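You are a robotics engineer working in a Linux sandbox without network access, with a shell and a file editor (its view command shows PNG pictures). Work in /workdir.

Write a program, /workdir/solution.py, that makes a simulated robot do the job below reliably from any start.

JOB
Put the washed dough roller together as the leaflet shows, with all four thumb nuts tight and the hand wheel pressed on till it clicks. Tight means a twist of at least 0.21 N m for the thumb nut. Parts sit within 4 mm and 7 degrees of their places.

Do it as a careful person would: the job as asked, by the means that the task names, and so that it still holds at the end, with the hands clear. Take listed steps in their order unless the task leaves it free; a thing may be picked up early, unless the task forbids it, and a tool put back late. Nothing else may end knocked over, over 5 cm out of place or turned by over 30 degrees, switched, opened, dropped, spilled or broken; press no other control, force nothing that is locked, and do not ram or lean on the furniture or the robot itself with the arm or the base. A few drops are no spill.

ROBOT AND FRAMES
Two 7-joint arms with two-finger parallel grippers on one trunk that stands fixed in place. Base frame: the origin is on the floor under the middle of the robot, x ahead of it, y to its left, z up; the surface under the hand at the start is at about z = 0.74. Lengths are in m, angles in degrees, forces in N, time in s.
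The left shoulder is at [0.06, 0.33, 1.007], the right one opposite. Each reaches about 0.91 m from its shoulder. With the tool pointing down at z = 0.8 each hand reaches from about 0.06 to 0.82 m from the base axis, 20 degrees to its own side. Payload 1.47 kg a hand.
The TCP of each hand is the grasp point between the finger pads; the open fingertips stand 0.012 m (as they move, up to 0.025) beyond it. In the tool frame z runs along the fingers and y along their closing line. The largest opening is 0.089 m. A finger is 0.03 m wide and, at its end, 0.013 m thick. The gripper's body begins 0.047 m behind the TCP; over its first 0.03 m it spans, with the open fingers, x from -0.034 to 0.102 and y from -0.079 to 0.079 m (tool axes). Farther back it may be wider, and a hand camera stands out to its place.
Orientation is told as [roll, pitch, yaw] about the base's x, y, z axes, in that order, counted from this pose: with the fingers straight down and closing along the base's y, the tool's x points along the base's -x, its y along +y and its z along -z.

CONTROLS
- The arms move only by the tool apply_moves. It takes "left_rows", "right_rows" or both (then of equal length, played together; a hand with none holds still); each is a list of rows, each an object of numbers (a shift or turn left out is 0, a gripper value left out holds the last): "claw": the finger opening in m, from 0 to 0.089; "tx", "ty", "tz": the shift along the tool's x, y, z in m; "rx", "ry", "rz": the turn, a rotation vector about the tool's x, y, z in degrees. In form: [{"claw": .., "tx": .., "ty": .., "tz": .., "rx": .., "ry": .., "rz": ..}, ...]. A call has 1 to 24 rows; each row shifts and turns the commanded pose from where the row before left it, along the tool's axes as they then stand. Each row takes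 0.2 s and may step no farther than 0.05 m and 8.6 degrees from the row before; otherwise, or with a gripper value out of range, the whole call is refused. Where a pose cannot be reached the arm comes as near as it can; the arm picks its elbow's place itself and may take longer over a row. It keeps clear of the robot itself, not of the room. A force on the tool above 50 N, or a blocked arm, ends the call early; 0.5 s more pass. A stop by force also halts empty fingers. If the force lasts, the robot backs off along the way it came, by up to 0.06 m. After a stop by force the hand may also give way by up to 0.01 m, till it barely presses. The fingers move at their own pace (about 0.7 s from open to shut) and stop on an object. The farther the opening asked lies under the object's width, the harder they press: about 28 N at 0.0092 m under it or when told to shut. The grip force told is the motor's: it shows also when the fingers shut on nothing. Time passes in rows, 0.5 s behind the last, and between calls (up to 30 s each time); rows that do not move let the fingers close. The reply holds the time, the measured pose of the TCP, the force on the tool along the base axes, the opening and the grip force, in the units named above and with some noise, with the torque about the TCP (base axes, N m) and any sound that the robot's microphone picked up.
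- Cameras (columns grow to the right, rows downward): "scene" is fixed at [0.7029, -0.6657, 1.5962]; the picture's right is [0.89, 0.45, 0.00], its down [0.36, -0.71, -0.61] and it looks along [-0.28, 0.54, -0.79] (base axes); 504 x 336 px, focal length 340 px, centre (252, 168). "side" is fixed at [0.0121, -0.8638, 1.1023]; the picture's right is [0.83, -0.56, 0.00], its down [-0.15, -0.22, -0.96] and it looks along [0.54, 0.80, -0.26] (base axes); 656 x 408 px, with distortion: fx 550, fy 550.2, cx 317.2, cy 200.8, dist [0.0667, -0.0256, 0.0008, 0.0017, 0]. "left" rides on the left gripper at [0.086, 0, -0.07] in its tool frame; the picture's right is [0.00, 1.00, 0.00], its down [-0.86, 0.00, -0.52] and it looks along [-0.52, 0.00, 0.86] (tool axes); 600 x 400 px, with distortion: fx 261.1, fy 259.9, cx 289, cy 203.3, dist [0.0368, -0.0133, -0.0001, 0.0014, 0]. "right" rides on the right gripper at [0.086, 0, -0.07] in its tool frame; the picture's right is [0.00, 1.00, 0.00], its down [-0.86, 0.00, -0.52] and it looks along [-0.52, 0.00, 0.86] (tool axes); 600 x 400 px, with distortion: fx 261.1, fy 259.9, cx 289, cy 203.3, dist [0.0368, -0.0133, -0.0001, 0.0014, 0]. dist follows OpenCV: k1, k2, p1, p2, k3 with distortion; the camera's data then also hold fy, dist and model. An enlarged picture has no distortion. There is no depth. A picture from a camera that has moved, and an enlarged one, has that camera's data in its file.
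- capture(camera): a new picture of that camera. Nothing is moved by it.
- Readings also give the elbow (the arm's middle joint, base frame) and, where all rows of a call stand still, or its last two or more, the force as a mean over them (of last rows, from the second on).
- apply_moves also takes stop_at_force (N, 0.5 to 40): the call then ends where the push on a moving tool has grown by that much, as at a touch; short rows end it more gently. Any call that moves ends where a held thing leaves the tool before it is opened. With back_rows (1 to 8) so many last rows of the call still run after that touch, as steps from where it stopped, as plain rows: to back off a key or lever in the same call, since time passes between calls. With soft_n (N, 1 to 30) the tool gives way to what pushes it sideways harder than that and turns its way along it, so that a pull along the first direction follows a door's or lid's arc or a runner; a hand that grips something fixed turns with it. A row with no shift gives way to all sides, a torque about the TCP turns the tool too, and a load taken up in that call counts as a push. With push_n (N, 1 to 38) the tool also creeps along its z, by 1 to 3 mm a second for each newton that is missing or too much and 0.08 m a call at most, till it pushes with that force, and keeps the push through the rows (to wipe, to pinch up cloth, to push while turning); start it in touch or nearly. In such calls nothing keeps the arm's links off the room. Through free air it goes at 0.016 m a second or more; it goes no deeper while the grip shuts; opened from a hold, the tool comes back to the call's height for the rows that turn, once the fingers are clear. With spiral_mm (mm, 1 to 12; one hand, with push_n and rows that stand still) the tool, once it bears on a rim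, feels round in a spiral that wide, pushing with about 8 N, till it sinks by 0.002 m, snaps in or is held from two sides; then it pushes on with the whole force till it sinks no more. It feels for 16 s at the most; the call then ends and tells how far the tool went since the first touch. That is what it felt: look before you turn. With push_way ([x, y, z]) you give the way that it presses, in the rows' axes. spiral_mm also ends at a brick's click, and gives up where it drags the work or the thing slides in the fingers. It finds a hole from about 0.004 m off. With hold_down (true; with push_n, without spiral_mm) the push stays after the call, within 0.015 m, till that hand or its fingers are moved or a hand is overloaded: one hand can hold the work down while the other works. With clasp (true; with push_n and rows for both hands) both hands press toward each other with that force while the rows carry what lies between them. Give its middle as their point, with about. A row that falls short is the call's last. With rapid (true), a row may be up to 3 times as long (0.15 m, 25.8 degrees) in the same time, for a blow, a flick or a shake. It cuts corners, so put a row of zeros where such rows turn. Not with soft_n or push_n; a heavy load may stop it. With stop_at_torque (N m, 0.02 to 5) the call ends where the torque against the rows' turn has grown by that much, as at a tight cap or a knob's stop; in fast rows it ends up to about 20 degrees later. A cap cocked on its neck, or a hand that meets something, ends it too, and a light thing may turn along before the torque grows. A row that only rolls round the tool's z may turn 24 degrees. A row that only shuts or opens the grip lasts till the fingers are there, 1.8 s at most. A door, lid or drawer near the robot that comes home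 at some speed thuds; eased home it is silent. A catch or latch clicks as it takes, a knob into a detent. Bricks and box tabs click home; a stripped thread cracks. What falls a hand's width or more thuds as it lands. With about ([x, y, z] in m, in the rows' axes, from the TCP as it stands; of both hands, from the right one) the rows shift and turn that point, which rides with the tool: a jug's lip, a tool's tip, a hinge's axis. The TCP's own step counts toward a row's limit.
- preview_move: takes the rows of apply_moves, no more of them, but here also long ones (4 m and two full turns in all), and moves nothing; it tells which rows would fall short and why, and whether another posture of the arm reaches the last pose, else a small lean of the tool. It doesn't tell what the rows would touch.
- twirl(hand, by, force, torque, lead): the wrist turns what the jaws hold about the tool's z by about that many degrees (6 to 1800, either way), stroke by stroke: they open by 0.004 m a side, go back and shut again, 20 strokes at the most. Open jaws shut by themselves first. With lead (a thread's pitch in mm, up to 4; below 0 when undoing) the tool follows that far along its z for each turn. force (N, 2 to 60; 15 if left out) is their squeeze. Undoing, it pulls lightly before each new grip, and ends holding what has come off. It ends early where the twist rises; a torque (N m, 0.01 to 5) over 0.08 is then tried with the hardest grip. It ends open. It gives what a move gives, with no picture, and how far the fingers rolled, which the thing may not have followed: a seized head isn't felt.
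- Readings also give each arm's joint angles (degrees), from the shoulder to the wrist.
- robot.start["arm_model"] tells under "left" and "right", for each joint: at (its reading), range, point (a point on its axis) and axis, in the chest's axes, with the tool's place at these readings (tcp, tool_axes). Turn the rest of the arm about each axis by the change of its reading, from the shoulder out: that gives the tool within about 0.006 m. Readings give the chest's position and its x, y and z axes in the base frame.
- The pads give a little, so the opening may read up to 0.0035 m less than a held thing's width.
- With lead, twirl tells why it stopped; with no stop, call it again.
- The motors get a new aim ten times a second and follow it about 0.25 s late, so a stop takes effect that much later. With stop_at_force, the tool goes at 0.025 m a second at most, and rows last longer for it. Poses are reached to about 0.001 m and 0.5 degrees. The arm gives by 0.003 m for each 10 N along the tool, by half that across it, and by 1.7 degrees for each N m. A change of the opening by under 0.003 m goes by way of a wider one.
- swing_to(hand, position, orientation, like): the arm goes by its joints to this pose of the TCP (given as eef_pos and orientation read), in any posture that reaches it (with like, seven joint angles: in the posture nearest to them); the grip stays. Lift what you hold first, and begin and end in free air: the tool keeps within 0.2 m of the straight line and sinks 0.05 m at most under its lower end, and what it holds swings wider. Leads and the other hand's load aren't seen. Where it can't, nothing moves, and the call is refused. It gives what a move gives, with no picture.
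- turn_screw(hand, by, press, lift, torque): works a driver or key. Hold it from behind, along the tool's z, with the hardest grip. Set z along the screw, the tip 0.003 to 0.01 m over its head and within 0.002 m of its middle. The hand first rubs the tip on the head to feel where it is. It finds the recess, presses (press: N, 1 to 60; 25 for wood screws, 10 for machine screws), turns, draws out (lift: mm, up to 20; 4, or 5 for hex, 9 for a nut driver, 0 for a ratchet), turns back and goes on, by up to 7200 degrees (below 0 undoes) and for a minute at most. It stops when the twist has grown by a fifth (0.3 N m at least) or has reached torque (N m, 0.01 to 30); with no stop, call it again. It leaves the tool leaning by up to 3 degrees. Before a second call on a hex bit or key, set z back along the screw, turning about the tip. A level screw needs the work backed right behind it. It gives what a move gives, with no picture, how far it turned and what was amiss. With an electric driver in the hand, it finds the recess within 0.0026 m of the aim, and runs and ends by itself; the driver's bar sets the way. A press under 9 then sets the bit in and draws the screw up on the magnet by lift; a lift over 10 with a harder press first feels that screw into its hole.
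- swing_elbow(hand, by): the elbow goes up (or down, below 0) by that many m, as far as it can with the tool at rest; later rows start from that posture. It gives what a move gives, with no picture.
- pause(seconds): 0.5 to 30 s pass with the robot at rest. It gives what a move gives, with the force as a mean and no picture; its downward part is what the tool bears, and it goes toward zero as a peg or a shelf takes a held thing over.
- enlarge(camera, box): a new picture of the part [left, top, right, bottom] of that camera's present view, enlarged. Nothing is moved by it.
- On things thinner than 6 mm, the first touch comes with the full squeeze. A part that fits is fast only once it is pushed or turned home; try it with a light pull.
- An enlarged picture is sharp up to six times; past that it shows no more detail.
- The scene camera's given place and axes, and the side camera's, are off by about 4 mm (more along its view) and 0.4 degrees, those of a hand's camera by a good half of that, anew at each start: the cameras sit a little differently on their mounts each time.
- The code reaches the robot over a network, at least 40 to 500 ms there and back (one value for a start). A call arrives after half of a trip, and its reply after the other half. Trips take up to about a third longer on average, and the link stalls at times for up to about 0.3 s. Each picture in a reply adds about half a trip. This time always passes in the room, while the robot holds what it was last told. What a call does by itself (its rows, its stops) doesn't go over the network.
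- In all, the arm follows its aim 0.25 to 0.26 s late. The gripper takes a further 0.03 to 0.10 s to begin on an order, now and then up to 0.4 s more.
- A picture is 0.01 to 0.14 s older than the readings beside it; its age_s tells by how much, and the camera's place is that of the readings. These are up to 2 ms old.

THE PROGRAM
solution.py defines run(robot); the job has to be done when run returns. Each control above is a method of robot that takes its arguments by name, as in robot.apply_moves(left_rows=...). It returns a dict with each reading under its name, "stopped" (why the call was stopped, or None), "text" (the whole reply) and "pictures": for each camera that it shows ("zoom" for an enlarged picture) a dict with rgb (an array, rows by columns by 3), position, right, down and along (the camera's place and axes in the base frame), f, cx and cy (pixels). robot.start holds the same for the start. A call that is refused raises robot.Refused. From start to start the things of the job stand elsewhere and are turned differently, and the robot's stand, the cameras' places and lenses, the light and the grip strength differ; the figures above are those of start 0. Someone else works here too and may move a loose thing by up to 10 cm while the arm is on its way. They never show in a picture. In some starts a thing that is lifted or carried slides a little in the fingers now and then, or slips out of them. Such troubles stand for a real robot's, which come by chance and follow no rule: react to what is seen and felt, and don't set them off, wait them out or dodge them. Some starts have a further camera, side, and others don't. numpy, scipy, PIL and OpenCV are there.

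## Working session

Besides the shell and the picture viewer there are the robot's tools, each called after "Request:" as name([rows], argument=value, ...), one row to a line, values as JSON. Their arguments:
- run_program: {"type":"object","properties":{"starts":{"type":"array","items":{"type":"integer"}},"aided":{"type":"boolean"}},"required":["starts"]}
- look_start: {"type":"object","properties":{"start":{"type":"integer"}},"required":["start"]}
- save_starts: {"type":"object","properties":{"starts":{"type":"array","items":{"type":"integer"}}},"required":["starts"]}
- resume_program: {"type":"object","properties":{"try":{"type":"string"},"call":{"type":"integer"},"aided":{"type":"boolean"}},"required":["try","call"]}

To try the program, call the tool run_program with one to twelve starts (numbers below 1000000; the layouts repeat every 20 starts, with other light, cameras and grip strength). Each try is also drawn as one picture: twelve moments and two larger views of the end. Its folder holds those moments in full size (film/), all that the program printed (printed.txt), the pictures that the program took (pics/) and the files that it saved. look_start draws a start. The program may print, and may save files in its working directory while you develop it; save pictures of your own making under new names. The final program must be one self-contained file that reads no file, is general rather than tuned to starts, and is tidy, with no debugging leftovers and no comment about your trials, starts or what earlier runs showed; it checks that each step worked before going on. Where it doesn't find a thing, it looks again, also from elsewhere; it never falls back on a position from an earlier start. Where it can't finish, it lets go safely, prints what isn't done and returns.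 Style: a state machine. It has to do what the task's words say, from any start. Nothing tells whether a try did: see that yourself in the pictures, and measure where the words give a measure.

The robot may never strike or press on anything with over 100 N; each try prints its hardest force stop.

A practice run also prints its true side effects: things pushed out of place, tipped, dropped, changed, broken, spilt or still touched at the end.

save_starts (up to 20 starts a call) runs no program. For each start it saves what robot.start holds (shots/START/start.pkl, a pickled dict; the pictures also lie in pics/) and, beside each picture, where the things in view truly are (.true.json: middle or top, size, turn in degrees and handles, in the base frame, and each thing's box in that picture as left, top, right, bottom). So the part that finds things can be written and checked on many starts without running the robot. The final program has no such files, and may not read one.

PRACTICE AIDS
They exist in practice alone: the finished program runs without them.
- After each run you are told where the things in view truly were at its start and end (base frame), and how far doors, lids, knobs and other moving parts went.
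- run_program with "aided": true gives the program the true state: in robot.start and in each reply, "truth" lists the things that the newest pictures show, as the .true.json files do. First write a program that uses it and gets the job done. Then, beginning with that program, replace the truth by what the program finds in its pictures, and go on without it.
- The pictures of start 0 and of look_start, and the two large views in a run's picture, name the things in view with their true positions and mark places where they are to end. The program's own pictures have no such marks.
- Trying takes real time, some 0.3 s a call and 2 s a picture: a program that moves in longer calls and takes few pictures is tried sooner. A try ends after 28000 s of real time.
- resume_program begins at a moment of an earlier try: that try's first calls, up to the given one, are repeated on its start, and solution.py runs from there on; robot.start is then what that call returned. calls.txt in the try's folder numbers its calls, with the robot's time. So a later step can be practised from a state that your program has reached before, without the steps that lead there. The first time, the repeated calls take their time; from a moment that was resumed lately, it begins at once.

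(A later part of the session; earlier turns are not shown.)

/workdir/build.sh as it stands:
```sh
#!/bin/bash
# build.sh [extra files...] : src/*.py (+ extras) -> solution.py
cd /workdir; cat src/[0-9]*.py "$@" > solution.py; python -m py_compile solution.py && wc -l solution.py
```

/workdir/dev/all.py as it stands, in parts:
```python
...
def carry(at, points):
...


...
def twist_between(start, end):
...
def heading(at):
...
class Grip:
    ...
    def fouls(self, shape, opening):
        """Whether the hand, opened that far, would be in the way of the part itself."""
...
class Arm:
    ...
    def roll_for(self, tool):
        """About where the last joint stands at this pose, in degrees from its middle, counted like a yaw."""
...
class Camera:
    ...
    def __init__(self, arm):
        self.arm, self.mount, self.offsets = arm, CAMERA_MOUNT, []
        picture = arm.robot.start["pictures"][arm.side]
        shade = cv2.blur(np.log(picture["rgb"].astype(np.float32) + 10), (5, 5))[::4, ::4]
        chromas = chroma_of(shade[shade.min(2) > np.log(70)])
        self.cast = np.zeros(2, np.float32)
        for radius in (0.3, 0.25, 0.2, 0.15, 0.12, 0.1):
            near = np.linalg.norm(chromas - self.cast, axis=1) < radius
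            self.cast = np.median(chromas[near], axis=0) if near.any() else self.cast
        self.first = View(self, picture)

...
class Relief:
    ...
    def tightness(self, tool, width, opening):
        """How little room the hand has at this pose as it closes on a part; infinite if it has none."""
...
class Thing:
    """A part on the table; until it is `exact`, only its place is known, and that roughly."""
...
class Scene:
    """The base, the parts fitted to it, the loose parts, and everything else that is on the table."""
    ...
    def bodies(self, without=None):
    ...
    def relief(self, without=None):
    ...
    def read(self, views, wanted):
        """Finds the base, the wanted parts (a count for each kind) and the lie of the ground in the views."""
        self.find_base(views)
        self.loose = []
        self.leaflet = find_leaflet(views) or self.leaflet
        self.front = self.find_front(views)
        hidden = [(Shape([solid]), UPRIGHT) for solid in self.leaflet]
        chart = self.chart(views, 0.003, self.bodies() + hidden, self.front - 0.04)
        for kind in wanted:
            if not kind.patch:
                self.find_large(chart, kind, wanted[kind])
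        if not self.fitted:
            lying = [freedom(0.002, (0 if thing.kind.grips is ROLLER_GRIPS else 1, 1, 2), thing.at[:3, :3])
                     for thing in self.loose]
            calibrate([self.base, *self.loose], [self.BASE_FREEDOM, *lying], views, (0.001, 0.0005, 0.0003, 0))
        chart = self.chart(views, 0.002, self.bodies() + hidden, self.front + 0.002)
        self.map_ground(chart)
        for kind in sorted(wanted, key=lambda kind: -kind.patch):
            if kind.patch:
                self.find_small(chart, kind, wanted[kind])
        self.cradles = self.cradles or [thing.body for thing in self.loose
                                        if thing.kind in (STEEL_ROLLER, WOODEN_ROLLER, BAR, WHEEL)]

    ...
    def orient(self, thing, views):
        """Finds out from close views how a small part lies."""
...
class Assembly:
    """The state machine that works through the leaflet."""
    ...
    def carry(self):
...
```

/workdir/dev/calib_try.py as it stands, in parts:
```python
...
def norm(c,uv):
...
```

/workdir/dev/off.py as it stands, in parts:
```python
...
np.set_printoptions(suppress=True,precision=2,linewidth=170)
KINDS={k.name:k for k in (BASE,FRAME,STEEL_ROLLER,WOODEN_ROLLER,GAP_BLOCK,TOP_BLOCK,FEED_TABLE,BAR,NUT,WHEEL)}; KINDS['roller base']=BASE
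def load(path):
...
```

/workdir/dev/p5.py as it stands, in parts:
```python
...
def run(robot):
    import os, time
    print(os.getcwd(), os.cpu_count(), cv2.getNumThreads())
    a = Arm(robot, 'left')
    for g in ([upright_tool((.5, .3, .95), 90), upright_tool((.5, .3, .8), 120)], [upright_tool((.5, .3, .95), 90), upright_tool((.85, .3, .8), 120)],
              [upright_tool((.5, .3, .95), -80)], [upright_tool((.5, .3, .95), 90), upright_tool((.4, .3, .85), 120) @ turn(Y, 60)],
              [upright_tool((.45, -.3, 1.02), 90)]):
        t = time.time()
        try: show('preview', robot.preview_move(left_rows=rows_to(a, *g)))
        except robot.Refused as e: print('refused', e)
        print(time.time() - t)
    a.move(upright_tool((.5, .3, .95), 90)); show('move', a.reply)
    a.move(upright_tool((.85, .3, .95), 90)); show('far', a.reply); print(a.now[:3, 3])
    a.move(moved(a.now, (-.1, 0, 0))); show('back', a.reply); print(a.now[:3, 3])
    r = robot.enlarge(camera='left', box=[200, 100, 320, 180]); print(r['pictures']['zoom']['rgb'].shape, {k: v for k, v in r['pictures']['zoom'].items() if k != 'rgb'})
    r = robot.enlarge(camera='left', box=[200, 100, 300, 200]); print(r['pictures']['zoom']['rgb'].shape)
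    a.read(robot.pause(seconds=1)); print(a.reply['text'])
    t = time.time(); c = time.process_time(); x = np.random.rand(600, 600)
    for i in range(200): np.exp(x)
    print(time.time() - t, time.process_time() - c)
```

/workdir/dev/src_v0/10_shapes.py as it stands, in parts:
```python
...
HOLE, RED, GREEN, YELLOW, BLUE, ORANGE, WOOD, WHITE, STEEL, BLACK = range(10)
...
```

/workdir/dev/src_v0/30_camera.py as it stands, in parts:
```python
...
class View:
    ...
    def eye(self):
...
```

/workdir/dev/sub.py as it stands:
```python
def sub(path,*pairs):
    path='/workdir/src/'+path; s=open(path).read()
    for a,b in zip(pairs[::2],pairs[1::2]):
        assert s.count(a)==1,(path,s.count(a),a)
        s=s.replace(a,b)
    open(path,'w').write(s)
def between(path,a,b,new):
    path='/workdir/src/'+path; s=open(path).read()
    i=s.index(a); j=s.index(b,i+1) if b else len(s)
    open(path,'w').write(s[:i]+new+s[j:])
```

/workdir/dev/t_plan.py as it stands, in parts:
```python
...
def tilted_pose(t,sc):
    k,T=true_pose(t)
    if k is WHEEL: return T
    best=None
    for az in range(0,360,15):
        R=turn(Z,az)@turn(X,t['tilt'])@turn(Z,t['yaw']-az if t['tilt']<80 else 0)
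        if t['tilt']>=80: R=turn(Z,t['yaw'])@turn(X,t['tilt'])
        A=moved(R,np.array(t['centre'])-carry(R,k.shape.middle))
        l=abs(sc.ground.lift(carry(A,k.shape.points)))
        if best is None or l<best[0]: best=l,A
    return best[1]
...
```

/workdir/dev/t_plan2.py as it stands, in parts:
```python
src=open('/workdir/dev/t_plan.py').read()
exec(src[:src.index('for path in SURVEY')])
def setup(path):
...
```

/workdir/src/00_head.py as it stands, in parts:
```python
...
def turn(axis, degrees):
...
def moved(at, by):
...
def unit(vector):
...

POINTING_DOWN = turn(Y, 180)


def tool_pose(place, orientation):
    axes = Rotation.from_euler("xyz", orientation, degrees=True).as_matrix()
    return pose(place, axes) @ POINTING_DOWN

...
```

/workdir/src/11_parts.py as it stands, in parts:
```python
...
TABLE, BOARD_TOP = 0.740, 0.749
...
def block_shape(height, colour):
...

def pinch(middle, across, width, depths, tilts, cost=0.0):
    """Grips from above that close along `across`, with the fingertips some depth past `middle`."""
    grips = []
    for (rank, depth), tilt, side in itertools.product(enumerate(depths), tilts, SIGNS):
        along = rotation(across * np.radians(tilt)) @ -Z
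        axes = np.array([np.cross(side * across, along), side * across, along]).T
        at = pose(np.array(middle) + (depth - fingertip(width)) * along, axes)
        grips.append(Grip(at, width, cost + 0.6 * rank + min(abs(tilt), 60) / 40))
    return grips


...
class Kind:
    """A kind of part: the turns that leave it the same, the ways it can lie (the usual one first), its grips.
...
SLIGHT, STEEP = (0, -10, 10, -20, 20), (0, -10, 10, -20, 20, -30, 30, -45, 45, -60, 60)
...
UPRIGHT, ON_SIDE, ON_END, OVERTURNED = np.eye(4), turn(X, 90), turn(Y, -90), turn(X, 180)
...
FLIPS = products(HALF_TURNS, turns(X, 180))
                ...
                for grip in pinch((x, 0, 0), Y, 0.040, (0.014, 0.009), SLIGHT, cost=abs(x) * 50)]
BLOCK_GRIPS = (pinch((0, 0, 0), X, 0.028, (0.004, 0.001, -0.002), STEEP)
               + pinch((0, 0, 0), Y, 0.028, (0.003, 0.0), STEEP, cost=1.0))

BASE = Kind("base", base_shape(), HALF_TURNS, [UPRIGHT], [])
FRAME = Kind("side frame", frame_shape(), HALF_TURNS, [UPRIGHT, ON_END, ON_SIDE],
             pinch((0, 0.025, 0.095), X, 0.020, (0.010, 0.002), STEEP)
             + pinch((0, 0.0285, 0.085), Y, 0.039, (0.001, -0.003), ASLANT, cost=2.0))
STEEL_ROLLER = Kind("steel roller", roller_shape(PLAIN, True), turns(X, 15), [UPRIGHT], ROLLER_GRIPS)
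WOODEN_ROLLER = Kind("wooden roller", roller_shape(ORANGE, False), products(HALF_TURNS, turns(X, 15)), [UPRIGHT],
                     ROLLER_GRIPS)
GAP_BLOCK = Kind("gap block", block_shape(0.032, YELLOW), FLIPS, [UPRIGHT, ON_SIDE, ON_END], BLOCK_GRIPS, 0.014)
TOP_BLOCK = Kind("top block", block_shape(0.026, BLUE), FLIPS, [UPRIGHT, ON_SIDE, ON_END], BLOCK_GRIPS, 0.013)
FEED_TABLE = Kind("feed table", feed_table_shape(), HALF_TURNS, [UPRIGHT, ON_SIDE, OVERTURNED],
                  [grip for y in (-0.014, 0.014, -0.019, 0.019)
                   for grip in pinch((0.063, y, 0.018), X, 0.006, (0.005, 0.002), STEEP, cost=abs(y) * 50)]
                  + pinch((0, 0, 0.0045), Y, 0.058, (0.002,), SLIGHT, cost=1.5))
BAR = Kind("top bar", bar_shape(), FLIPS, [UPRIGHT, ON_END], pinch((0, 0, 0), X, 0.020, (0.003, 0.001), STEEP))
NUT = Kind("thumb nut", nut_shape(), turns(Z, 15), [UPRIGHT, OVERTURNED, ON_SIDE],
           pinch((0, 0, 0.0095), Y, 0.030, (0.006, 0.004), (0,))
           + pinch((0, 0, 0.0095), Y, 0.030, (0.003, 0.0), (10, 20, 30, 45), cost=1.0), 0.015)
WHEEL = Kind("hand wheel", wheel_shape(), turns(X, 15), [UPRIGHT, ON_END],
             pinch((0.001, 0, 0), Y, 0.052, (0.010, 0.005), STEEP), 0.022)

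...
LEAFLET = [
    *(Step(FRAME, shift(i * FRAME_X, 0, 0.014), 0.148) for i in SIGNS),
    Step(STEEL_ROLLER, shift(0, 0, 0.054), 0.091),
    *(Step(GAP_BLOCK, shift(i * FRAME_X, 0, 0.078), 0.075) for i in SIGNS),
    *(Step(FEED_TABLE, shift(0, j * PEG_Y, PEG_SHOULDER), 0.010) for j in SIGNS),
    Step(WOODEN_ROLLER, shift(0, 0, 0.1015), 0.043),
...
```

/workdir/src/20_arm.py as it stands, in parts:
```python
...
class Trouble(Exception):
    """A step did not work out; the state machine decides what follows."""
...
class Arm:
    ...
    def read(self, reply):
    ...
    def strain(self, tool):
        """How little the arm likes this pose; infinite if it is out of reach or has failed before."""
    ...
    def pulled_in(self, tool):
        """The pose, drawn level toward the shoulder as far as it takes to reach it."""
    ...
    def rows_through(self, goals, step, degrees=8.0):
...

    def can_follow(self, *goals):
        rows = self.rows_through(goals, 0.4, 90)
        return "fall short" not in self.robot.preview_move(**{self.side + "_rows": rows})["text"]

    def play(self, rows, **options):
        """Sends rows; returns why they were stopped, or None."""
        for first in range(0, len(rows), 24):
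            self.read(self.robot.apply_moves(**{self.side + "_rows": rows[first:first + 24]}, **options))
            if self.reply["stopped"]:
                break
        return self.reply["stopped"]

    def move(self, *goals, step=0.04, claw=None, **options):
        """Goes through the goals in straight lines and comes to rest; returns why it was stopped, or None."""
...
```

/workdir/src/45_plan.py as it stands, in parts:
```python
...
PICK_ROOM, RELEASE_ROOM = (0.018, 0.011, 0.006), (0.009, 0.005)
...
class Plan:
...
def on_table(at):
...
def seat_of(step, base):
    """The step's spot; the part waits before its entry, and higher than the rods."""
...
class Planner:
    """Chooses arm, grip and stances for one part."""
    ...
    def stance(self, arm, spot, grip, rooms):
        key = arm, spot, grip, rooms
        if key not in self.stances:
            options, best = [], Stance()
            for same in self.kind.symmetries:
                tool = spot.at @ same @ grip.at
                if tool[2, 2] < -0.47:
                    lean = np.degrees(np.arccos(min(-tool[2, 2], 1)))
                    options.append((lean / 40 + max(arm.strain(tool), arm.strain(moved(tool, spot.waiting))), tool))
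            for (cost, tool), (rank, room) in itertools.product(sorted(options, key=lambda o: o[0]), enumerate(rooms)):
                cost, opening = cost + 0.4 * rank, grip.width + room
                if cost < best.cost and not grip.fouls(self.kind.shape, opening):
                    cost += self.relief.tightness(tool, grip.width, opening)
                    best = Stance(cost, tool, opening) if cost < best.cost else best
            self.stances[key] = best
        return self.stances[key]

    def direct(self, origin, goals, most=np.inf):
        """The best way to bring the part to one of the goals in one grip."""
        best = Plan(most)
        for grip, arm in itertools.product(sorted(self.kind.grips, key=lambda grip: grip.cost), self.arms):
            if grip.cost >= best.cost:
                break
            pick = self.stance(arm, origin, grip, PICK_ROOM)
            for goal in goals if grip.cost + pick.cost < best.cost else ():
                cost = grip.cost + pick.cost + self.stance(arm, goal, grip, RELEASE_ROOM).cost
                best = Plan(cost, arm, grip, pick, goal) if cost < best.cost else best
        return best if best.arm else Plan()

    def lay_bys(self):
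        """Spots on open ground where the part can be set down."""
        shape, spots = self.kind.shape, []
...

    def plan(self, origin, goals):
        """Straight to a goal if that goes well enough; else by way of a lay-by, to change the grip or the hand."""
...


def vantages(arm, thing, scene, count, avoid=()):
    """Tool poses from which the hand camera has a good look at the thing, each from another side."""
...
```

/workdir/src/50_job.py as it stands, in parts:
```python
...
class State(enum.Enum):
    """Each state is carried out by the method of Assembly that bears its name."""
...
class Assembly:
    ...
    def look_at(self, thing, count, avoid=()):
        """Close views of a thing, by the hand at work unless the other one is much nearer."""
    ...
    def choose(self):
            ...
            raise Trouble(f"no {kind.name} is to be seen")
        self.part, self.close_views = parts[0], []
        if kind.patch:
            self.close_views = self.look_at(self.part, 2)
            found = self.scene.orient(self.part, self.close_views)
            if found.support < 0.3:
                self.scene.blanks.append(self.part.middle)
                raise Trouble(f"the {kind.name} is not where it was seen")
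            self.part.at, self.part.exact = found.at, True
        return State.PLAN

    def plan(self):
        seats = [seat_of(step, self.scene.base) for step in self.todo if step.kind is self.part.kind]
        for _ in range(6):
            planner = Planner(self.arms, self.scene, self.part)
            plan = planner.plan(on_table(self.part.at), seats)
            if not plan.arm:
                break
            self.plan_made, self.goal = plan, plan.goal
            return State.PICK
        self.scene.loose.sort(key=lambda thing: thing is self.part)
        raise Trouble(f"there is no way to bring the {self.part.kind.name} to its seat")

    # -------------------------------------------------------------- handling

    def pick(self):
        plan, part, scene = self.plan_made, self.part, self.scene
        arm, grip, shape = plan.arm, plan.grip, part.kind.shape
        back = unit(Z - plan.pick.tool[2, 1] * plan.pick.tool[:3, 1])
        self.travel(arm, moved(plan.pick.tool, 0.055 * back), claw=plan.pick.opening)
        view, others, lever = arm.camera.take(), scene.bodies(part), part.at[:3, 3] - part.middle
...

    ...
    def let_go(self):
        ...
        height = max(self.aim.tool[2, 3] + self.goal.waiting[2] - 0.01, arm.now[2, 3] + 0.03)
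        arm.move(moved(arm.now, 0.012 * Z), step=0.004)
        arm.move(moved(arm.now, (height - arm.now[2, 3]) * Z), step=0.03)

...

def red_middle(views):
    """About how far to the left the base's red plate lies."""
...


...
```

```bash
cd /workdir && df -h . | tail -1 && python - <<'E'
exec(open('dev/sub.py').read())
sub('11_parts.py','''def pinch(middle, across, width, depths, tilts, cost=0.0):
    """Grips from above that close along `across`, with the fingertips some depth past `middle`."""''','''def pinch(middle, across, width, depths, tilts, cost=0.0, down=-Z):
    """Grips that close along `across`, tilted from `down`, with the fingertips some depth past `middle`."""''',
'@ -Z\n        axes','@ down\n        axes',
'''               + pinch((0, 0, 0), Y, 0.028, (0.003, 0.0), STEEP, cost=1.0))
''','''               + pinch((0, 0, 0), Y, 0.028, (0.003, 0.0), STEEP, cost=1.0)
               + pinch((0, 0, 0), X, 0.028, (0.003,), (0, 15), cost=1.5, down=Y)
               + pinch((0, 0, 0), Y, 0.028, (0.003,), (0, 15), cost=1.5, down=X))
''',
'''GAP_BLOCK = Kind("gap block", block_shape(0.032, YELLOW), FLIPS, [UPRIGHT, ON_SIDE, ON_END], BLOCK_GRIPS, 0.014)
TOP_BLOCK = Kind("top block", block_shape(0.026, BLUE), FLIPS, [UPRIGHT, ON_SIDE, ON_END], BLOCK_GRIPS, 0.013)
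''','''GAP_BLOCK = block_kind("gap block", 0.032, YELLOW)
TOP_BLOCK = block_kind("top block", 0.026, BLUE)
''')
between('11_parts.py','BLOCK_GRIPS = (','BASE = Kind','''

def block_kind(name, height, colour):
    """A bearing block; the costlier grips serve to take it up where it lies on its side or end."""
    grips = pinch(0 * Z, X, 0.028, (0.004, 0.001, -0.002), STEEP) + pinch(0 * Z, Y, 0.028, (0.003, 0.0), STEEP, 1.0)
    for across, width, down in ((X, 0.028, Y), (Y, 0.028, X), (Z, height, X), (Z, height, Y)):
        grips += pinch(0 * Z, across, width, (0.003,), (0, 15), 1.5, down)
    return Kind(name, block_shape(height, colour), FLIPS, [UPRIGHT, ON_SIDE, ON_END], grips, 0.014)


''')
sub('45_plan.py','''                if tool[2, 2] < -0.47:
                    lean = np.degrees(np.arccos(min(-tool[2, 2], 1)))
                    options.append((lean / 40 + max(arm.strain(tool), arm.strain(moved(tool, spot.waiting))), tool))
''','''                if tool[2, 2] < -0.47 and abs(tool[2, 1]) < 0.52:
                    lean = np.degrees(np.arccos(min(-tool[2, 2], 1))) / 40 + 3 * abs(tool[2, 1])
                    options.append((lean + max(arm.strain(tool), arm.strain(moved(tool, spot.waiting))), tool))
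''')
between('45_plan.py','    def direct(','    def lay_bys','''    def direct(self, origin, goals):
        """The best way to bring the part to a goal in one grip; `goals` gives the cost that follows each."""
        best, least = Plan(), min(goals.values(), default=np.inf)
        for grip, arm in itertools.product(sorted(self.kind.grips, key=lambda grip: grip.cost), self.arms):
            if grip.cost + least >= best.cost:
                break
            pick = self.stance(arm, origin, grip, PICK_ROOM)
            for goal, onward in goals.items():
                cost = grip.cost + pick.cost + onward
                if cost < best.cost:
                    cost += self.stance(arm, goal, grip, RELEASE_ROOM).cost
                    best = Plan(cost, arm, grip, pick, goal) if cost < best.cost else best
        return best

''')
between('45_plan.py','    def plan(','def vantages','''    def plan(self, origin, seats):
        """Straight to a seat if that goes well enough; else by way of lay-bys, to change the grip or the hand."""
        goals, spots = dict.fromkeys(seats, 0.0), []
        best = self.direct(origin, goals)
        for bearable in (9, 18):
            if best.cost > bearable:
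                spots = spots or self.lay_bys()
                goals = {spot: 3 + self.direct(spot, goals).cost for spot in spots}
                best = min(best, self.direct(origin, goals), key=lambda plan: plan.cost)
        return best


''')
between('20_arm.py','    def can_follow','    def play','''    def can_reach(self, *goals):
        """Asks the robot whether the hand can come down to each of the goals in turn."""
        poses = []
        for goal in goals:
            over = self.pulled_in(moved(goal, (TABLE + 0.24 - goal[2, 3]) * Z))
            poses += [over, goal, over]
        rows = self.rows_through(poses[:-1], 0.4, 90)
        return "fall short" not in self.robot.preview_move(**{self.side + "_rows": rows})["text"]

''')
between('50_job.py','        self.part, self.close_views = parts[0], []','    # -------------------------------------------------------------- handling','''        self.part, self.close_views = parts[0], []
        if kind.patch:
            self.scene.blanks.append(self.part.middle)
            self.close_views = self.look_at(self.part, 2)
            found = self.scene.orient(self.part, self.close_views)
            if found.support < 0.3:
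                raise Trouble(f"the {kind.name} is not where it was seen")
            self.scene.blanks.pop()
            self.part.at, self.part.exact = found.at, True
        return State.PLAN

    def plan(self):
        seats = [seat_of(step, self.scene.base) for step in self.todo if step.kind is self.part.kind]
        for _ in range(8):
            planner = Planner(self.arms, self.scene, self.part)
            plan = planner.plan(on_table(self.part.at), seats)
            if not plan.arm:
                break
            take, put = plan.pick.tool, planner.stance(plan.arm, plan.goal, plan.grip, RELEASE_ROOM).tool
            if plan.arm.can_reach(take, put):
                self.plan_made, self.goal = plan, plan.goal
                return State.PICK
            plan.arm.shunned.append(put if plan.arm.can_reach(take) else take)
        raise Trouble(f"there is no way to bring the {self.part.kind.name} to its seat")

''')
sub('50_job.py','''        back = unit(Z - plan.pick.tool[2, 1] * plan.pick.tool[:3, 1])
''','''        back = way_off(plan.pick.tool)
''','''        arm.move(moved(arm.now, 0.012 * Z), step=0.004)
''','''        arm.move(moved(arm.now, 0.02 * way_off(arm.now)), step=0.005)
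''','''def red_middle(views):''','''def way_off(tool):
    """The steepest way up that does not take a finger against what lies between them."""
    return unit(Z - tool[2, 1] * tool[:3, 1])


def red_middle(views):''')
sub('00_head.py','POINTING_DOWN\n\n\n\n\ndef upright','POINTING_DOWN\n\n\ndef upright')
E
python - <<'E'
s=open('/workdir/dev/t_plan.py').read()
s=s.replace("R=turn(Z,t['yaw'])@turn(X,t['tilt'])","R=turn(Z,t['yaw'])@turn(np.eye(3)[int(os.environ.get('AX',0))],t['tilt'])")
open('/workdir/dev/t_plan.py','w').write(s)
E
export OMP_NUM_THREADS=1 OPENBLAS_NUM_THREADS=1; (timeout 500 python dev/t_plan.py 0 5 > /tmp/a.txt 2>&1 & sleep 1; timeout 500 python dev/t_plan.py 5 10 > /tmp/b.txt 2>&1; wait); cat /tmp/a.txt /tmp/b.txt;  (AX=1 timeout 500 python dev/t_plan.py 0 1 > /tmp/a.txt 2>&1 & sleep 1; AX=1 timeout 500 python dev/t_plan.py 6 7 > /tmp/b.txt 2>&1; wait); cat /tmp/a.txt /tmp/b.txt
```

```text
/dev/vda        252G  2.0G   80G   3% /
009_start10 base [ 0.58 -0.01] yaw 89 1.8s
  steel roller  l cost 2.8 grip 2.0 pick 0.4 lean 10 slack 0.229| put 0.3 lean 10 slack 0.117  3.4s
  gap block     r cost 8.3 grip 0.5 pick 1.4 lean 20 slack 0.021| put 0.5 lean 20 slack 0.241 RELAY 13.0s
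  gap block     r cost 14.8 grip 1.5 pick 0.0 lean 0 slack 0.196| put 0.0 lean 0 slack 0.154 RELAY 14.0s
  gap block     r cost 10.3 grip 2.1 pick 0.8 lean 30 slack 0.058| put 1.5 lean 60 slack 0.194 RELAY 12.7s
  top block     r cost 5.6 grip 1.0 pick 0.1 lean 0 slack 0.107| put 0.0 lean 0 slack 0.159 RELAY 12.5s
  hand wheel    r cost 8.3 grip 0.0 pick 0.2 lean 0 slack 0.122| put 0.0 lean 0 slack 0.196 RELAY 19.6s
  hand wheel    l cost 5.1 grip 1.7 pick 1.1 lean 45 slack 0.051| put 2.3 lean 45 slack 0.204  0.6s
009_start11 base [ 0.51 -0.04] yaw -174 1.7s
  hand wheel    r cost 5.6 grip 2.1 pick 1.6 lean 60 slack 0.175| put 1.8 lean 60 slack 0.106  0.7s
009_start12 base [0.53 0.11] yaw -156 1.3s
  gap block     r cost 10.1 grip 1.7 pick 1.4 lean 21 slack 0.145| put 1.1 lean 45 slack 0.177 RELAY 20.2s
  hand wheel    r cost 5.5 grip 2.1 pick 1.6 lean 60 slack 0.197| put 1.8 lean 60 slack 0.186  0.8s
009_start15 base [0.38 0.18] yaw -157 1.3s
  hand wheel    r cost 5.5 grip 2.1 pick 1.6 lean 60 slack 0.259| put 1.8 lean 60 slack 0.202  0.9s
009_start18 base [0.43 0.08] yaw 89 1.9s
  hand wheel    r cost 8.3 grip 0.0 pick 0.1 lean 0 slack 0.256| put 0.0 lean 0 slack 0.183 RELAY 5.4s
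  hand wheel    l cost 5.2 grip 1.7 pick 1.1 lean 45 slack 0.229| put 2.3 lean 45 slack 0.180  0.9s
009_start19 base [0.43 0.15] yaw 87 2.1s
  hand wheel    r cost 8.3 grip 0.0 pick 0.1 lean 0 slack 0.224| put 0.0 lean 0 slack 0.249 RELAY 5.1s
  hand wheel    l cost 5.2 grip 1.7 pick 1.1 lean 45 slack 0.251| put 2.4 lean 45 slack 0.211  0.5s
/009_start4 base [0.41 0.  ] yaw -86 1.5s
  gap block     r cost 14.4 grip 1.5 pick 0.0 lean 0 slack 0.204| put 0.0 lean 0 slack 0.258 RELAY 24.2s
  gap block     r cost 10.2 grip 1.7 pick 1.1 lean 45 slack 0.127| put 1.3 lean 45 slack 0.189 RELAY 22.3s
  hand wheel    r cost 5.3 grip 1.7 pick 1.3 lean 45 slack 0.228| put 2.3 lean 45 slack 0.174  0.9s
/009_start6 base [0.39 0.08] yaw -152 1.5s
  hand wheel    r cost 5.2 grip 1.7 pick 1.3 lean 45 slack 0.248| put 2.2 lean 45 slack 0.089  0.9s
/009_start7 base [0.46 0.06] yaw -89 1.8s
  hand wheel    r cost 5.2 grip 1.7 pick 1.3 lean 45 slack 0.201| put 2.3 lean 45 slack 0.222  1.2s
/009_start8 base [0.47 0.09] yaw -131 1.5s
  top block     r cost 5.6 grip 1.4 pick 3.5 lean 10 slack 0.129| put 0.7 lean 10 slack 0.203  1.7s
  hand wheel    r cost 5.5 grip 2.1 pick 1.6 lean 60 slack 0.245| put 1.8 lean 60 slack 0.133  0.9s
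009_start10 base [ 0.58 -0.01] yaw 89 1.7s
  gap block     r cost 8.3 grip 0.5 pick 1.4 lean 20 slack 0.021| put 0.5 lean 20 slack 0.241 RELAY 14.4s
  gap block     r cost 15.2 grip 1.5 pick 0.0 lean 0 slack 0.196| put 0.0 lean 0 slack 0.154 RELAY 14.7s
  gap block     r cost 10.7 grip 2.5 pick 0.8 lean 30 slack 0.059| put 1.5 lean 60 slack 0.195 RELAY 13.3s
  top block     r cost 5.6 grip 1.0 pick 0.1 lean 0 slack 0.107| put 0.0 lean 0 slack 0.159 RELAY 11.7s
  hand wheel    r cost 8.3 grip 0.0 pick 0.2 lean 0 slack 0.122| put 0.0 lean 0 slack 0.196 RELAY 18.8s
  hand wheel    l cost 5.1 grip 1.7 pick 1.1 lean 45 slack 0.051| put 2.3 lean 45 slack 0.204  0.6s
/009_start4 base [0.41 0.  ] yaw -86 2.1s
  steel roller  r cost 2.6 grip 2.0 pick 0.3 lean 10 slack 0.064| put 0.3 lean 10 slack 0.254  3.5s
  gap block     r cost 10.3 grip 2.1 pick 1.1 lean 45 slack 0.246| put 1.2 lean 45 slack 0.129 RELAY 22.1s
  hand wheel    r cost 5.3 grip 1.7 pick 1.3 lean 45 slack 0.228| put 2.3 lean 45 slack 0.174  1.1s
```

```bash
cd /workdir && cat > /tmp/t.py <<'E'
exec(open('/workdir/dev/t_plan2.py').read())
for n in (1,4):
    job,sc=setup(SURVEY_FILES[n]); sc.fitted=LEAFLET[:-1]; sc.loose=[t for t in sc.loose if t.kind is WHEEL]
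    part=sc.loose[0]; pl=Planner(job.arms,sc,part); print(part.at[:3,0])
    for same in BASE.symmetries:
      seat=seat_of(LEAFLET[-1],Thing(BASE,sc.base.at@same)); arm=job.arms[1]; print('stub',seat.at[:3,0])
      for g in WHEEL.grips:
        tool=seat.at@g.at; p=pl.stance(arm,on_table(part.at),g,PICK_ROOM)
        t=pl.relief.tightness(tool,g.width,g.width+.009)
        if g.at[0,2]<0: print(g.at[:3,3]*1000,'z',g.at[:3,2],'x',g.at[:3,0],'%.1f'%g.cost,'pick %.1f'%p.cost,'strain %.1f roll %.0f'%(arm.strain(tool),arm.roll_for(tool)),'tight',t,g.fouls(WHEEL.shape,.061))
    break
E
python /tmp/t.py
```

```text
[-0.05 -1.    0.  ]
stub [-0.99 -0.11  0.  ]
[ 3.14  0.   12.12] z [-0.17  0.   -0.98] x [ 0.98  0.   -0.17] 0.2 pick 0.4 strain inf roll 146 tight inf False
[ 3.14  0.   12.12] z [-0.17  0.   -0.98] x [-0.98  0.    0.17] 0.2 pick 0.4 strain 0.0 roll -34 tight inf False
[ 5.21  0.   11.56] z [-0.34  0.   -0.94] x [ 0.94  0.   -0.34] 0.5 pick 0.7 strain inf roll 146 tight inf False
[ 5.21  0.   11.56] z [-0.34  0.   -0.94] x [-0.94  0.    0.34] 0.5 pick 0.6 strain 0.0 roll -34 tight inf False
[ 7.15  0.   10.66] z [-0.5   0.   -0.87] x [ 0.87  0.   -0.5 ] 0.8 pick 0.9 strain inf roll 146 tight inf False
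[ 7.15  0.   10.66] z [-0.5   0.   -0.87] x [-0.87  0.    0.5 ] 0.8 pick 0.9 strain 0.0 roll -34 tight inf False
[9.7 0.  8.7] z [-0.71  0.   -0.71] x [ 0.71  0.   -0.71] 1.1 pick 1.3 strain inf roll 146 tight inf False
[9.7 0.  8.7] z [-0.71  0.   -0.71] x [-0.71  0.    0.71] 1.1 pick 1.3 strain 0.0 roll -34 tight inf False
[11.66  0.    6.15] z [-0.87  0.   -0.5 ] x [ 0.5   0.   -0.87] 1.5 pick inf strain inf roll 145 tight inf False
[11.66  0.    6.15] z [-0.87  0.   -0.5 ] x [-0.5   0.    0.87] 1.5 pick 1.6 strain 0.0 roll -35 tight inf False
[ 4.01  0.   17.04] z [-0.17  0.   -0.98] x [ 0.98  0.   -0.17] 0.8 pick 0.4 strain inf roll 146 tight inf False
[ 4.01  0.   17.04] z [-0.17  0.   -0.98] x [-0.98  0.    0.17] 0.8 pick 0.4 strain 0.0 roll -34 tight inf False
[ 6.92  0.   16.26] z [-0.34  0.   -0.94] x [ 0.94  0.   -0.34] 1.1 pick 0.7 strain inf roll 146 tight inf False
[ 6.92  0.   16.26] z [-0.34  0.   -0.94] x [-0.94  0.    0.34] 1.1 pick 0.6 strain 0.0 roll -34 tight inf False
[ 9.65  0.   14.99] z [-0.5   0.   -0.87] x [ 0.87  0.   -0.5 ] 1.4 pick 0.9 strain inf roll 146 tight inf False
[ 9.65  0.   14.99] z [-0.5   0.   -0.87] x [-0.87  0.    0.5 ] 1.4 pick 0.9 strain 0.0 roll -34 tight inf False
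[13.24  0.   12.24] z [-0.71  0.   -0.71] x [ 0.71  0.   -0.71] 1.7 pick 1.3 strain inf roll 145 tight 2.3 False
[13.24  0.   12.24] z [-0.71  0.   -0.71] x [-0.71  0.    0.71] 1.7 pick 1.3 strain 0.0 roll -35 tight 2.3 False
[15.99  0.    8.65] z [-0.87  0.   -0.5 ] x [ 0.5   0.   -0.87] 2.1 pick inf strain inf roll 145 tight 1.1 False
[15.99  0.    8.65] z [-0.87  0.   -0.5 ] x [-0.5   0.    0.87] 2.1 pick 1.6 strain 0.0 roll -35 tight 0.3 False
stub [0.99 0.11 0.  ]
[ 3.14  0.   12.12] z [-0.17  0.   -0.98] x [ 0.98  0.   -0.17] 0.2 pick 0.4 strain 0.3 roll -22 tight inf False
[ 3.14  0.   12.12] z [-0.17  0.   -0.98] x [-0.98  0.    0.17] 0.2 pick 0.4 strain inf roll 158 tight inf False
[ 5.21  0.   11.56] z [-0.34  0.   -0.94] x [ 0.94  0.   -0.34] 0.5 pick 0.7 strain inf roll -22 tight inf False
[ 5.21  0.   11.56] z [-0.34  0.   -0.94] x [-0.94  0.    0.34] 0.5 pick 0.6 strain inf roll 158 tight inf False
[ 7.15  0.   10.66] z [-0.5   0.   -0.87] x [ 0.87  0.   -0.5 ] 0.8 pick 0.9 strain inf roll -22 tight inf False
[ 7.15  0.   10.66] z [-0.5   0.   -0.87] x [-0.87  0.    0.5 ] 0.8 pick 0.9 strain inf roll 158 tight inf False
[9.7 0.  8.7] z [-0.71  0.   -0.71] x [ 0.71  0.   -0.71] 1.1 pick 1.3 strain inf roll -22 tight inf False
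[9.7 0.  8.7] z [-0.71  0.   -0.71] x [-0.71  0.    0.71] 1.1 pick 1.3 strain inf roll 158 tight inf False
[11.66  0.    6.15] z [-0.87  0.   -0.5 ] x [ 0.5   0.   -0.87] 1.5 pick inf strain inf roll -22 tight inf False
[11.66  0.    6.15] z [-0.87  0.   -0.5 ] x [-0.5   0.    0.87] 1.5 pick 1.6 strain inf roll 158 tight inf False
[ 4.01  0.   17.04] z [-0.17  0.   -0.98] x [ 0.98  0.   -0.17] 0.8 pick 0.4 strain 0.4 roll -22 tight inf False
[ 4.01  0.   17.04] z [-0.17  0.   -0.98] x [-0.98  0.    0.17] 0.8 pick 0.4 strain inf roll 158 tight inf False
[ 6.92  0.   16.26] z [-0.34  0.   -0.94] x [ 0.94  0.   -0.34] 1.1 pick 0.7 strain inf roll -22 tight inf False
[ 6.92  0.   16.26] z [-0.34  0.   -0.94] x [-0.94  0.    0.34] 1.1 pick 0.6 strain inf roll 158 tight inf False
[ 9.65  0.   14.99] z [-0.5   0.   -0.87] x [ 0.87  0.   -0.5 ] 1.4 pick 0.9 strain inf roll -22 tight inf False
[ 9.65  0.   14.99] z [-0.5   0.   -0.87] x [-0.87  0.    0.5 ] 1.4 pick 0.9 strain inf roll 158 tight inf False
[13.24  0.   12.24] z [-0.71  0.   -0.71] x [ 0.71  0.   -0.71] 1.7 pick 1.3 strain inf roll -22 tight inf False
[13.24  0.   12.24] z [-0.71  0.   -0.71] x [-0.71  0.    0.71] 1.7 pick 1.3 strain inf roll 158 tight inf False
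[15.99  0.    8.65] z [-0.87  0.   -0.5 ] x [ 0.5   0.   -0.87] 2.1 pick inf strain inf roll -22 tight inf False
[15.99  0.    8.65] z [-0.87  0.   -0.5 ] x [-0.5   0.    0.87] 2.1 pick 1.6 strain inf roll 158 tight inf False
```

```bash
cd /workdir && python - <<'E'
exec(open('dev/sub.py').read())
sub('11_parts.py','pinch((0.001, 0, 0), Y, 0.052, (0.010, 0.005), STEEP), 0.022)','pinch((0.009, 0, 0), Y, 0.052, (0.011, 0.008), STEEP) + pinch((0.003, 0, 0), Y, 0.052, (0.007,), STEEP), 0.022)')
E
sed -i 's/if g.at\[0,2\]<0: print/if t<9: print/' /tmp/t.py; python /tmp/t.py
```

```text
[-0.05 -1.    0.  ]
stub [-0.99 -0.11  0.  ]
[10.96  0.   11.14] z [-0.17  0.   -0.98] x [ 0.98  0.   -0.17] 0.2 pick 0.4 strain inf roll 145 tight 4.0 False
[10.96  0.   11.14] z [-0.17  0.   -0.98] x [-0.98  0.    0.17] 0.2 pick 0.4 strain 0.0 roll -35 tight 0.8 False
[12.87  0.   10.62] z [-0.34  0.   -0.94] x [ 0.94  0.   -0.34] 0.5 pick 0.6 strain inf roll 145 tight 0.0 False
[12.87  0.   10.62] z [-0.34  0.   -0.94] x [-0.94  0.    0.34] 0.5 pick 0.6 strain 0.0 roll -35 tight 0.8 False
[14.65  0.    9.79] z [-0.5   0.   -0.87] x [ 0.87  0.   -0.5 ] 0.8 pick 0.9 strain inf roll 145 tight 0.0 False
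[14.65  0.    9.79] z [-0.5   0.   -0.87] x [-0.87  0.    0.5 ] 0.8 pick 0.9 strain 0.0 roll -35 tight 0.8 False
[17.  0.  8.] z [-0.71  0.   -0.71] x [ 0.71  0.   -0.71] 1.1 pick 1.3 strain 1.0 roll 145 tight 0.0 False
[17.  0.  8.] z [-0.71  0.   -0.71] x [-0.71  0.    0.71] 1.1 pick 1.3 strain 0.0 roll -35 tight 0.0 False
[18.79  0.    5.65] z [-0.87  0.   -0.5 ] x [ 0.5   0.   -0.87] 1.5 pick inf strain 1.0 roll 145 tight 0.8 False
[18.79  0.    5.65] z [-0.87  0.   -0.5 ] x [-0.5   0.    0.87] 1.5 pick 1.7 strain 0.0 roll -35 tight 0.0 False
[11.48  0.   14.09] z [-0.17  0.   -0.98] x [ 0.98  0.   -0.17] 0.8 pick 0.4 strain inf roll 145 tight 4.0 False
[11.48  0.   14.09] z [-0.17  0.   -0.98] x [-0.98  0.    0.17] 0.8 pick 0.4 strain 0.0 roll -35 tight 0.8 False
[13.89  0.   13.44] z [-0.34  0.   -0.94] x [ 0.94  0.   -0.34] 1.1 pick 0.6 strain inf roll 145 tight 0.0 False
[13.89  0.   13.44] z [-0.34  0.   -0.94] x [-0.94  0.    0.34] 1.1 pick 0.6 strain 0.0 roll -35 tight 0.8 False
[16.15  0.   12.39] z [-0.5   0.   -0.87] x [ 0.87  0.   -0.5 ] 1.4 pick 0.9 strain inf roll 145 tight 0.0 False
[16.15  0.   12.39] z [-0.5   0.   -0.87] x [-0.87  0.    0.5 ] 1.4 pick 0.9 strain 0.0 roll -35 tight 0.8 False
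[19.12  0.   10.12] z [-0.71  0.   -0.71] x [ 0.71  0.   -0.71] 1.7 pick 1.3 strain 1.0 roll 145 tight 0.0 False
[19.12  0.   10.12] z [-0.71  0.   -0.71] x [-0.71  0.    0.71] 1.7 pick 1.3 strain 0.0 roll -35 tight 0.0 False
[21.39  0.    7.15] z [-0.87  0.   -0.5 ] x [ 0.5   0.   -0.87] 2.1 pick inf strain 1.0 roll 145 tight 0.8 False
[21.39  0.    7.15] z [-0.87  0.   -0.5 ] x [-0.5   0.    0.87] 2.1 pick 1.7 strain 0.0 roll -35 tight 0.0 False
[ 5.66  0.   15.07] z [-0.17  0.   -0.98] x [ 0.98  0.   -0.17] 0.2 pick 0.4 strain inf roll 146 tight 5.1 False
[ 5.66  0.   15.07] z [-0.17  0.   -0.98] x [-0.98  0.    0.17] 0.2 pick 0.4 strain 0.0 roll -34 tight 3.1 False
[ 8.24  0.   14.38] z [-0.34  0.   -0.94] x [ 0.94  0.   -0.34] 0.5 pick 0.7 strain inf roll 146 tight 3.0999999999999996 False
[ 8.24  0.   14.38] z [-0.34  0.   -0.94] x [-0.94  0.    0.34] 0.5 pick 0.6 strain 0.0 roll -34 tight 3.0999999999999996 False
[10.65  0.   13.26] z [-0.5   0.   -0.87] x [ 0.87  0.   -0.5 ] 0.8 pick 0.9 strain inf roll 145 tight 2.3 False
[10.65  0.   13.26] z [-0.5   0.   -0.87] x [-0.87  0.    0.5 ] 0.8 pick 0.9 strain 0.0 roll -35 tight 3.0999999999999996 False
[13.82  0.   10.82] z [-0.71  0.   -0.71] x [ 0.71  0.   -0.71] 1.1 pick 1.3 strain inf roll 145 tight 1.1 False
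[13.82  0.   10.82] z [-0.71  0.   -0.71] x [-0.71  0.    0.71] 1.1 pick 1.3 strain 0.0 roll -35 tight 1.1 False
[16.26  0.    7.65] z [-0.87  0.   -0.5 ] x [ 0.5   0.   -0.87] 1.5 pick inf strain inf roll 145 tight 1.1 False
[16.26  0.    7.65] z [-0.87  0.   -0.5 ] x [-0.5   0.    0.87] 1.5 pick 1.7 strain 0.0 roll -35 tight 0.3 False
stub [0.99 0.11 0.  ]
[10.96  0.   11.14] z [-0.17  0.   -0.98] x [-0.98  0.    0.17] 0.2 pick 0.4 strain inf roll 158 tight 0.8 False
[12.87  0.   10.62] z [-0.34  0.   -0.94] x [-0.94  0.    0.34] 0.5 pick 0.6 strain inf roll 158 tight 0.8 False
[11.48  0.   14.09] z [-0.17  0.   -0.98] x [-0.98  0.    0.17] 0.8 pick 0.4 strain inf roll 158 tight 0.8 False
[13.89  0.   13.44] z [-0.34  0.   -0.94] x [-0.94  0.    0.34] 1.1 pick 0.6 strain inf roll 158 tight 0.8 False
[ 5.66  0.   15.07] z [-0.17  0.   -0.98] x [ 0.98  0.   -0.17] 0.2 pick 0.4 strain 0.4 roll -22 tight 5.1 False
[ 5.66  0.   15.07] z [-0.17  0.   -0.98] x [-0.98  0.    0.17] 0.2 pick 0.4 strain inf roll 158 tight 3.1 False
[ 8.24  0.   14.38] z [-0.34  0.   -0.94] x [-0.94  0.    0.34] 0.5 pick 0.6 strain inf roll 158 tight 3.0999999999999996 False
```

```bash
cd /workdir && cat > dev/shim.py <<'E'


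# ================= dev shim (logging only) =================
import pickle as _pk, time as _tm, sys as _sys, traceback as _tb, resource as _rs
np.set_printoptions(suppress=True, precision=1, linewidth=200)
_KINDS = (BASE, FRAME, STEEL_ROLLER, WOODEN_ROLLER, GAP_BLOCK, TOP_BLOCK, FEED_TABLE, BAR, NUT, WHEEL)
_S = dict(t=0.0, truth=[], n=0, t0=_tm.time(), job=None, pic=0)
_log = open('log.txt', 'w'); _rec = open('rec.pkl', 'wb')
def _L(*a):
    print(f"{_S['t']:7.1f} {_tm.time()-_S['t0']:5.0f} #{_S['n']}", *a, file=_log, flush=True)
def _name(shape):
    for k in _KINDS:
        if k.shape is shape: return k.name
        if 'bulk' in k.__dict__ and k.bulk is shape: return 'bulk:' + k.name
def _vid(v):
    if not hasattr(v, 'vid'):
        v.vid = _S['pic'] = _S['pic'] + 1
        _pk.dump(('view', v.vid, dict(png=cv2.imencode('.png', v.rgb, [cv2.IMWRITE_PNG_COMPRESSION, 1])[1].tobytes(), focal=v.focal, centre=v.centre, tool=v.tool, mount=v.camera.mount,
                 cast=v.camera.cast, side=v.camera.arm.side, opening=2 * abs(v.hand[0].solids[0].corners[:, 1]).min())), _rec)
    return v.vid
def _err(name, at):
    k = [k for k in _KINDS if k.name == name][0]
    ts = [t for t in _S['truth'] if t['name'] == ('roller base' if k is BASE else name)]
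    if not ts: return ''
    c = carry(at, k.shape.middle); t = min(ts, key=lambda t: np.linalg.norm(c - t['centre']))
    if np.linalg.norm(c - t['centre']) > .03: return 'err -'
    return f"err {1000*(c-t['centre'])} yaw {(heading(at)-t['yaw']+45)%90-45:.1f} tilt {np.degrees(np.arccos(np.clip(at[2,2],-1,1))):.1f}/{t['tilt']}"
class _Proxy:
    def __init__(s, r): s._r = r; s.Refused = r.Refused; s.start = r.start
    def __getattr__(s, name):
        f = getattr(s._r, name)
        def call(**kw):
            _S['n'] += 1
            try: r = f(**kw)
            except s.Refused as e:
                _L('   REFUSED', name, e, kw); raise
            _S['t'] = r.get('time_s', _S['t'])
            if r.get('truth') is not None and r.get('pictures'): _S['truth'] = r['truth']
            h = 'left' if 'left_rows' in kw or kw.get('hand') == 'left' else 'right'
            if name == 'preview_move':
                if 'fall short' in r['text']: _L('   preview', r['text'][:300])
            elif 'time_s' in r:
                rows = kw.get(h + '_rows', []); opts = {k: v for k, v in kw.items() if 'rows' not in k}
                extra = [l for l in r['text'].split('\n') if not l.startswith(('time_s', 'left_', 'right_', 'chest', 'left joints', 'right joints', 'truth'))]
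                _L(f"     {h[0]} {len(rows)}r {opts or ''} p{np.array(r[h+'_eef_pos'])*1000} o{np.array(r[h+'_orientation'])} F{np.array(r.get(h+'_mean force', r[h+'_wrist_force']))} T{r[h+'_ft_torque']} w{r[h+'_width']*1000:.1f} e{np.array(r[h+'_elbow'])*100}", *extra, 'KEY heard' if r.get('heard') else '')
            if r.get('pictures') and name not in ('capture', 'enlarge'): _L('   (pictures in reply)', list(r['pictures']))
            return r
        return call
_fit = fit
def fit(shape, start, views, blockers, loose, wide=True):
    found = _fit(shape, start, views, blockers, loose, wide)
    who = _sys._getframe(1).f_code.co_name
    if who not in ('orient', 'find_large'):
        ids = [_vid(v) for v in views]
        _pk.dump(('fit', who, _S['n'], _name(shape), start, ids, [(_name(s), a) for s, a in blockers], loose, wide, (found.at, found.support, found.count), _S['truth']), _rec); _rec.flush()
        tw = twist_between(start, found.at)
        _L(f"  fit {who} {_name(shape)} v{ids if len(ids)<5 else len(ids)} sup {found.support:.2f} n {found.count} d{1000*(carry(found.at,shape.middle)-carry(start,shape.middle))} r{np.degrees(tw[3:])}", _err(_name(shape), found.at))
    return found
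_orient = Scene.orient
def _o(self, thing, views):
    t0 = _tm.process_time(); found = _orient(self, thing, views); ids = [_vid(v) for v in views]
    _pk.dump(('orient', _S['n'], thing.kind.name, thing.at, thing.exact, ids, [(_name(s), a) for s, a in self.bodies(thing)], (found.at, found.support, found.count), _S['truth']), _rec); _rec.flush()
    _L(f"  orient {thing.kind.name} v{ids} sup {found.support:.2f} n {found.count} d{1000*(carry(found.at,thing.kind.core)-thing.middle)} z{found.at[2,:3]*10}", _err(thing.kind.name, found.at), f'{_tm.process_time()-t0:.1f}s')
    return found
Scene.orient = _o
_read = Scene.read
def _r(self, views, wanted):
    _pk.dump(('survey', _S['n'], [_vid(v) for v in views], {k.name: n for k, n in wanted.items()}, self.base and self.base.at, [LEAFLET.index(s) for s in self.fitted]), _rec); _rec.flush()
    _read(self, views, wanted)
    _pk.dump(('ground', cv2.imencode('.png', self.ground.heights.view(np.uint16))[1].tobytes(), self.front), _rec)
    _L('  scene', [(t.kind.name, (t.middle * 1000).round().astype(int).tolist()) for t in [self.base] + self.loose], 'front', self.front)
Scene.read = _r
def _wrap(name):
    f = getattr(Assembly, name)
    def g(self):
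        _L(name.upper(), self.part and self.part.kind.name); t0 = _tm.process_time()
        try: r = f(self)
        except Exception as e:
            _L('TROUBLE', name, repr(e)); raise
        if name == 'plan':
            p = self.plan_made
            _L(f"  plan {p.arm.side} cost {p.cost:.1f} grip p{p.grip.at[:3,3]*1000} z{p.grip.at[:3,2]} w{p.grip.width} open {p.pick.opening:.3f} pick {p.pick.cost:.1f} goal {p.goal.step.seat[:3,3]*1000 if p.goal.step else ('RELAY', p.goal.at[:3,3]*1000)} {_tm.process_time()-t0:.1f}s")
        if name == 'choose' and globals().get('STOP_AFTER', 99) <= len(self.scene.fitted): return State.FINISH
        return r
    setattr(Assembly, name, g)
for _s in State:
    if _s is not State.END: _wrap(_s.name.lower())
def run(robot):
    try: Assembly(_Proxy(robot)).run()
    except Exception:
        _L(_tb.format_exc()); print(_tb.format_exc()[-900:])
    print(f"sim {_S['t']:.0f} s, real {_tm.time()-_S['t0']:.0f} s, cpu {_tm.process_time():.0f} s, {_S['n']} calls, {_rs.getrusage(0).ru_maxrss//1000} MB")
    _log.close(); _rec.close()
E
echo "STOP_AFTER = 5" > /tmp/stop.py; ./build.sh dev/shim.py /tmp/stop.py
```

```text
1951 solution.py
```

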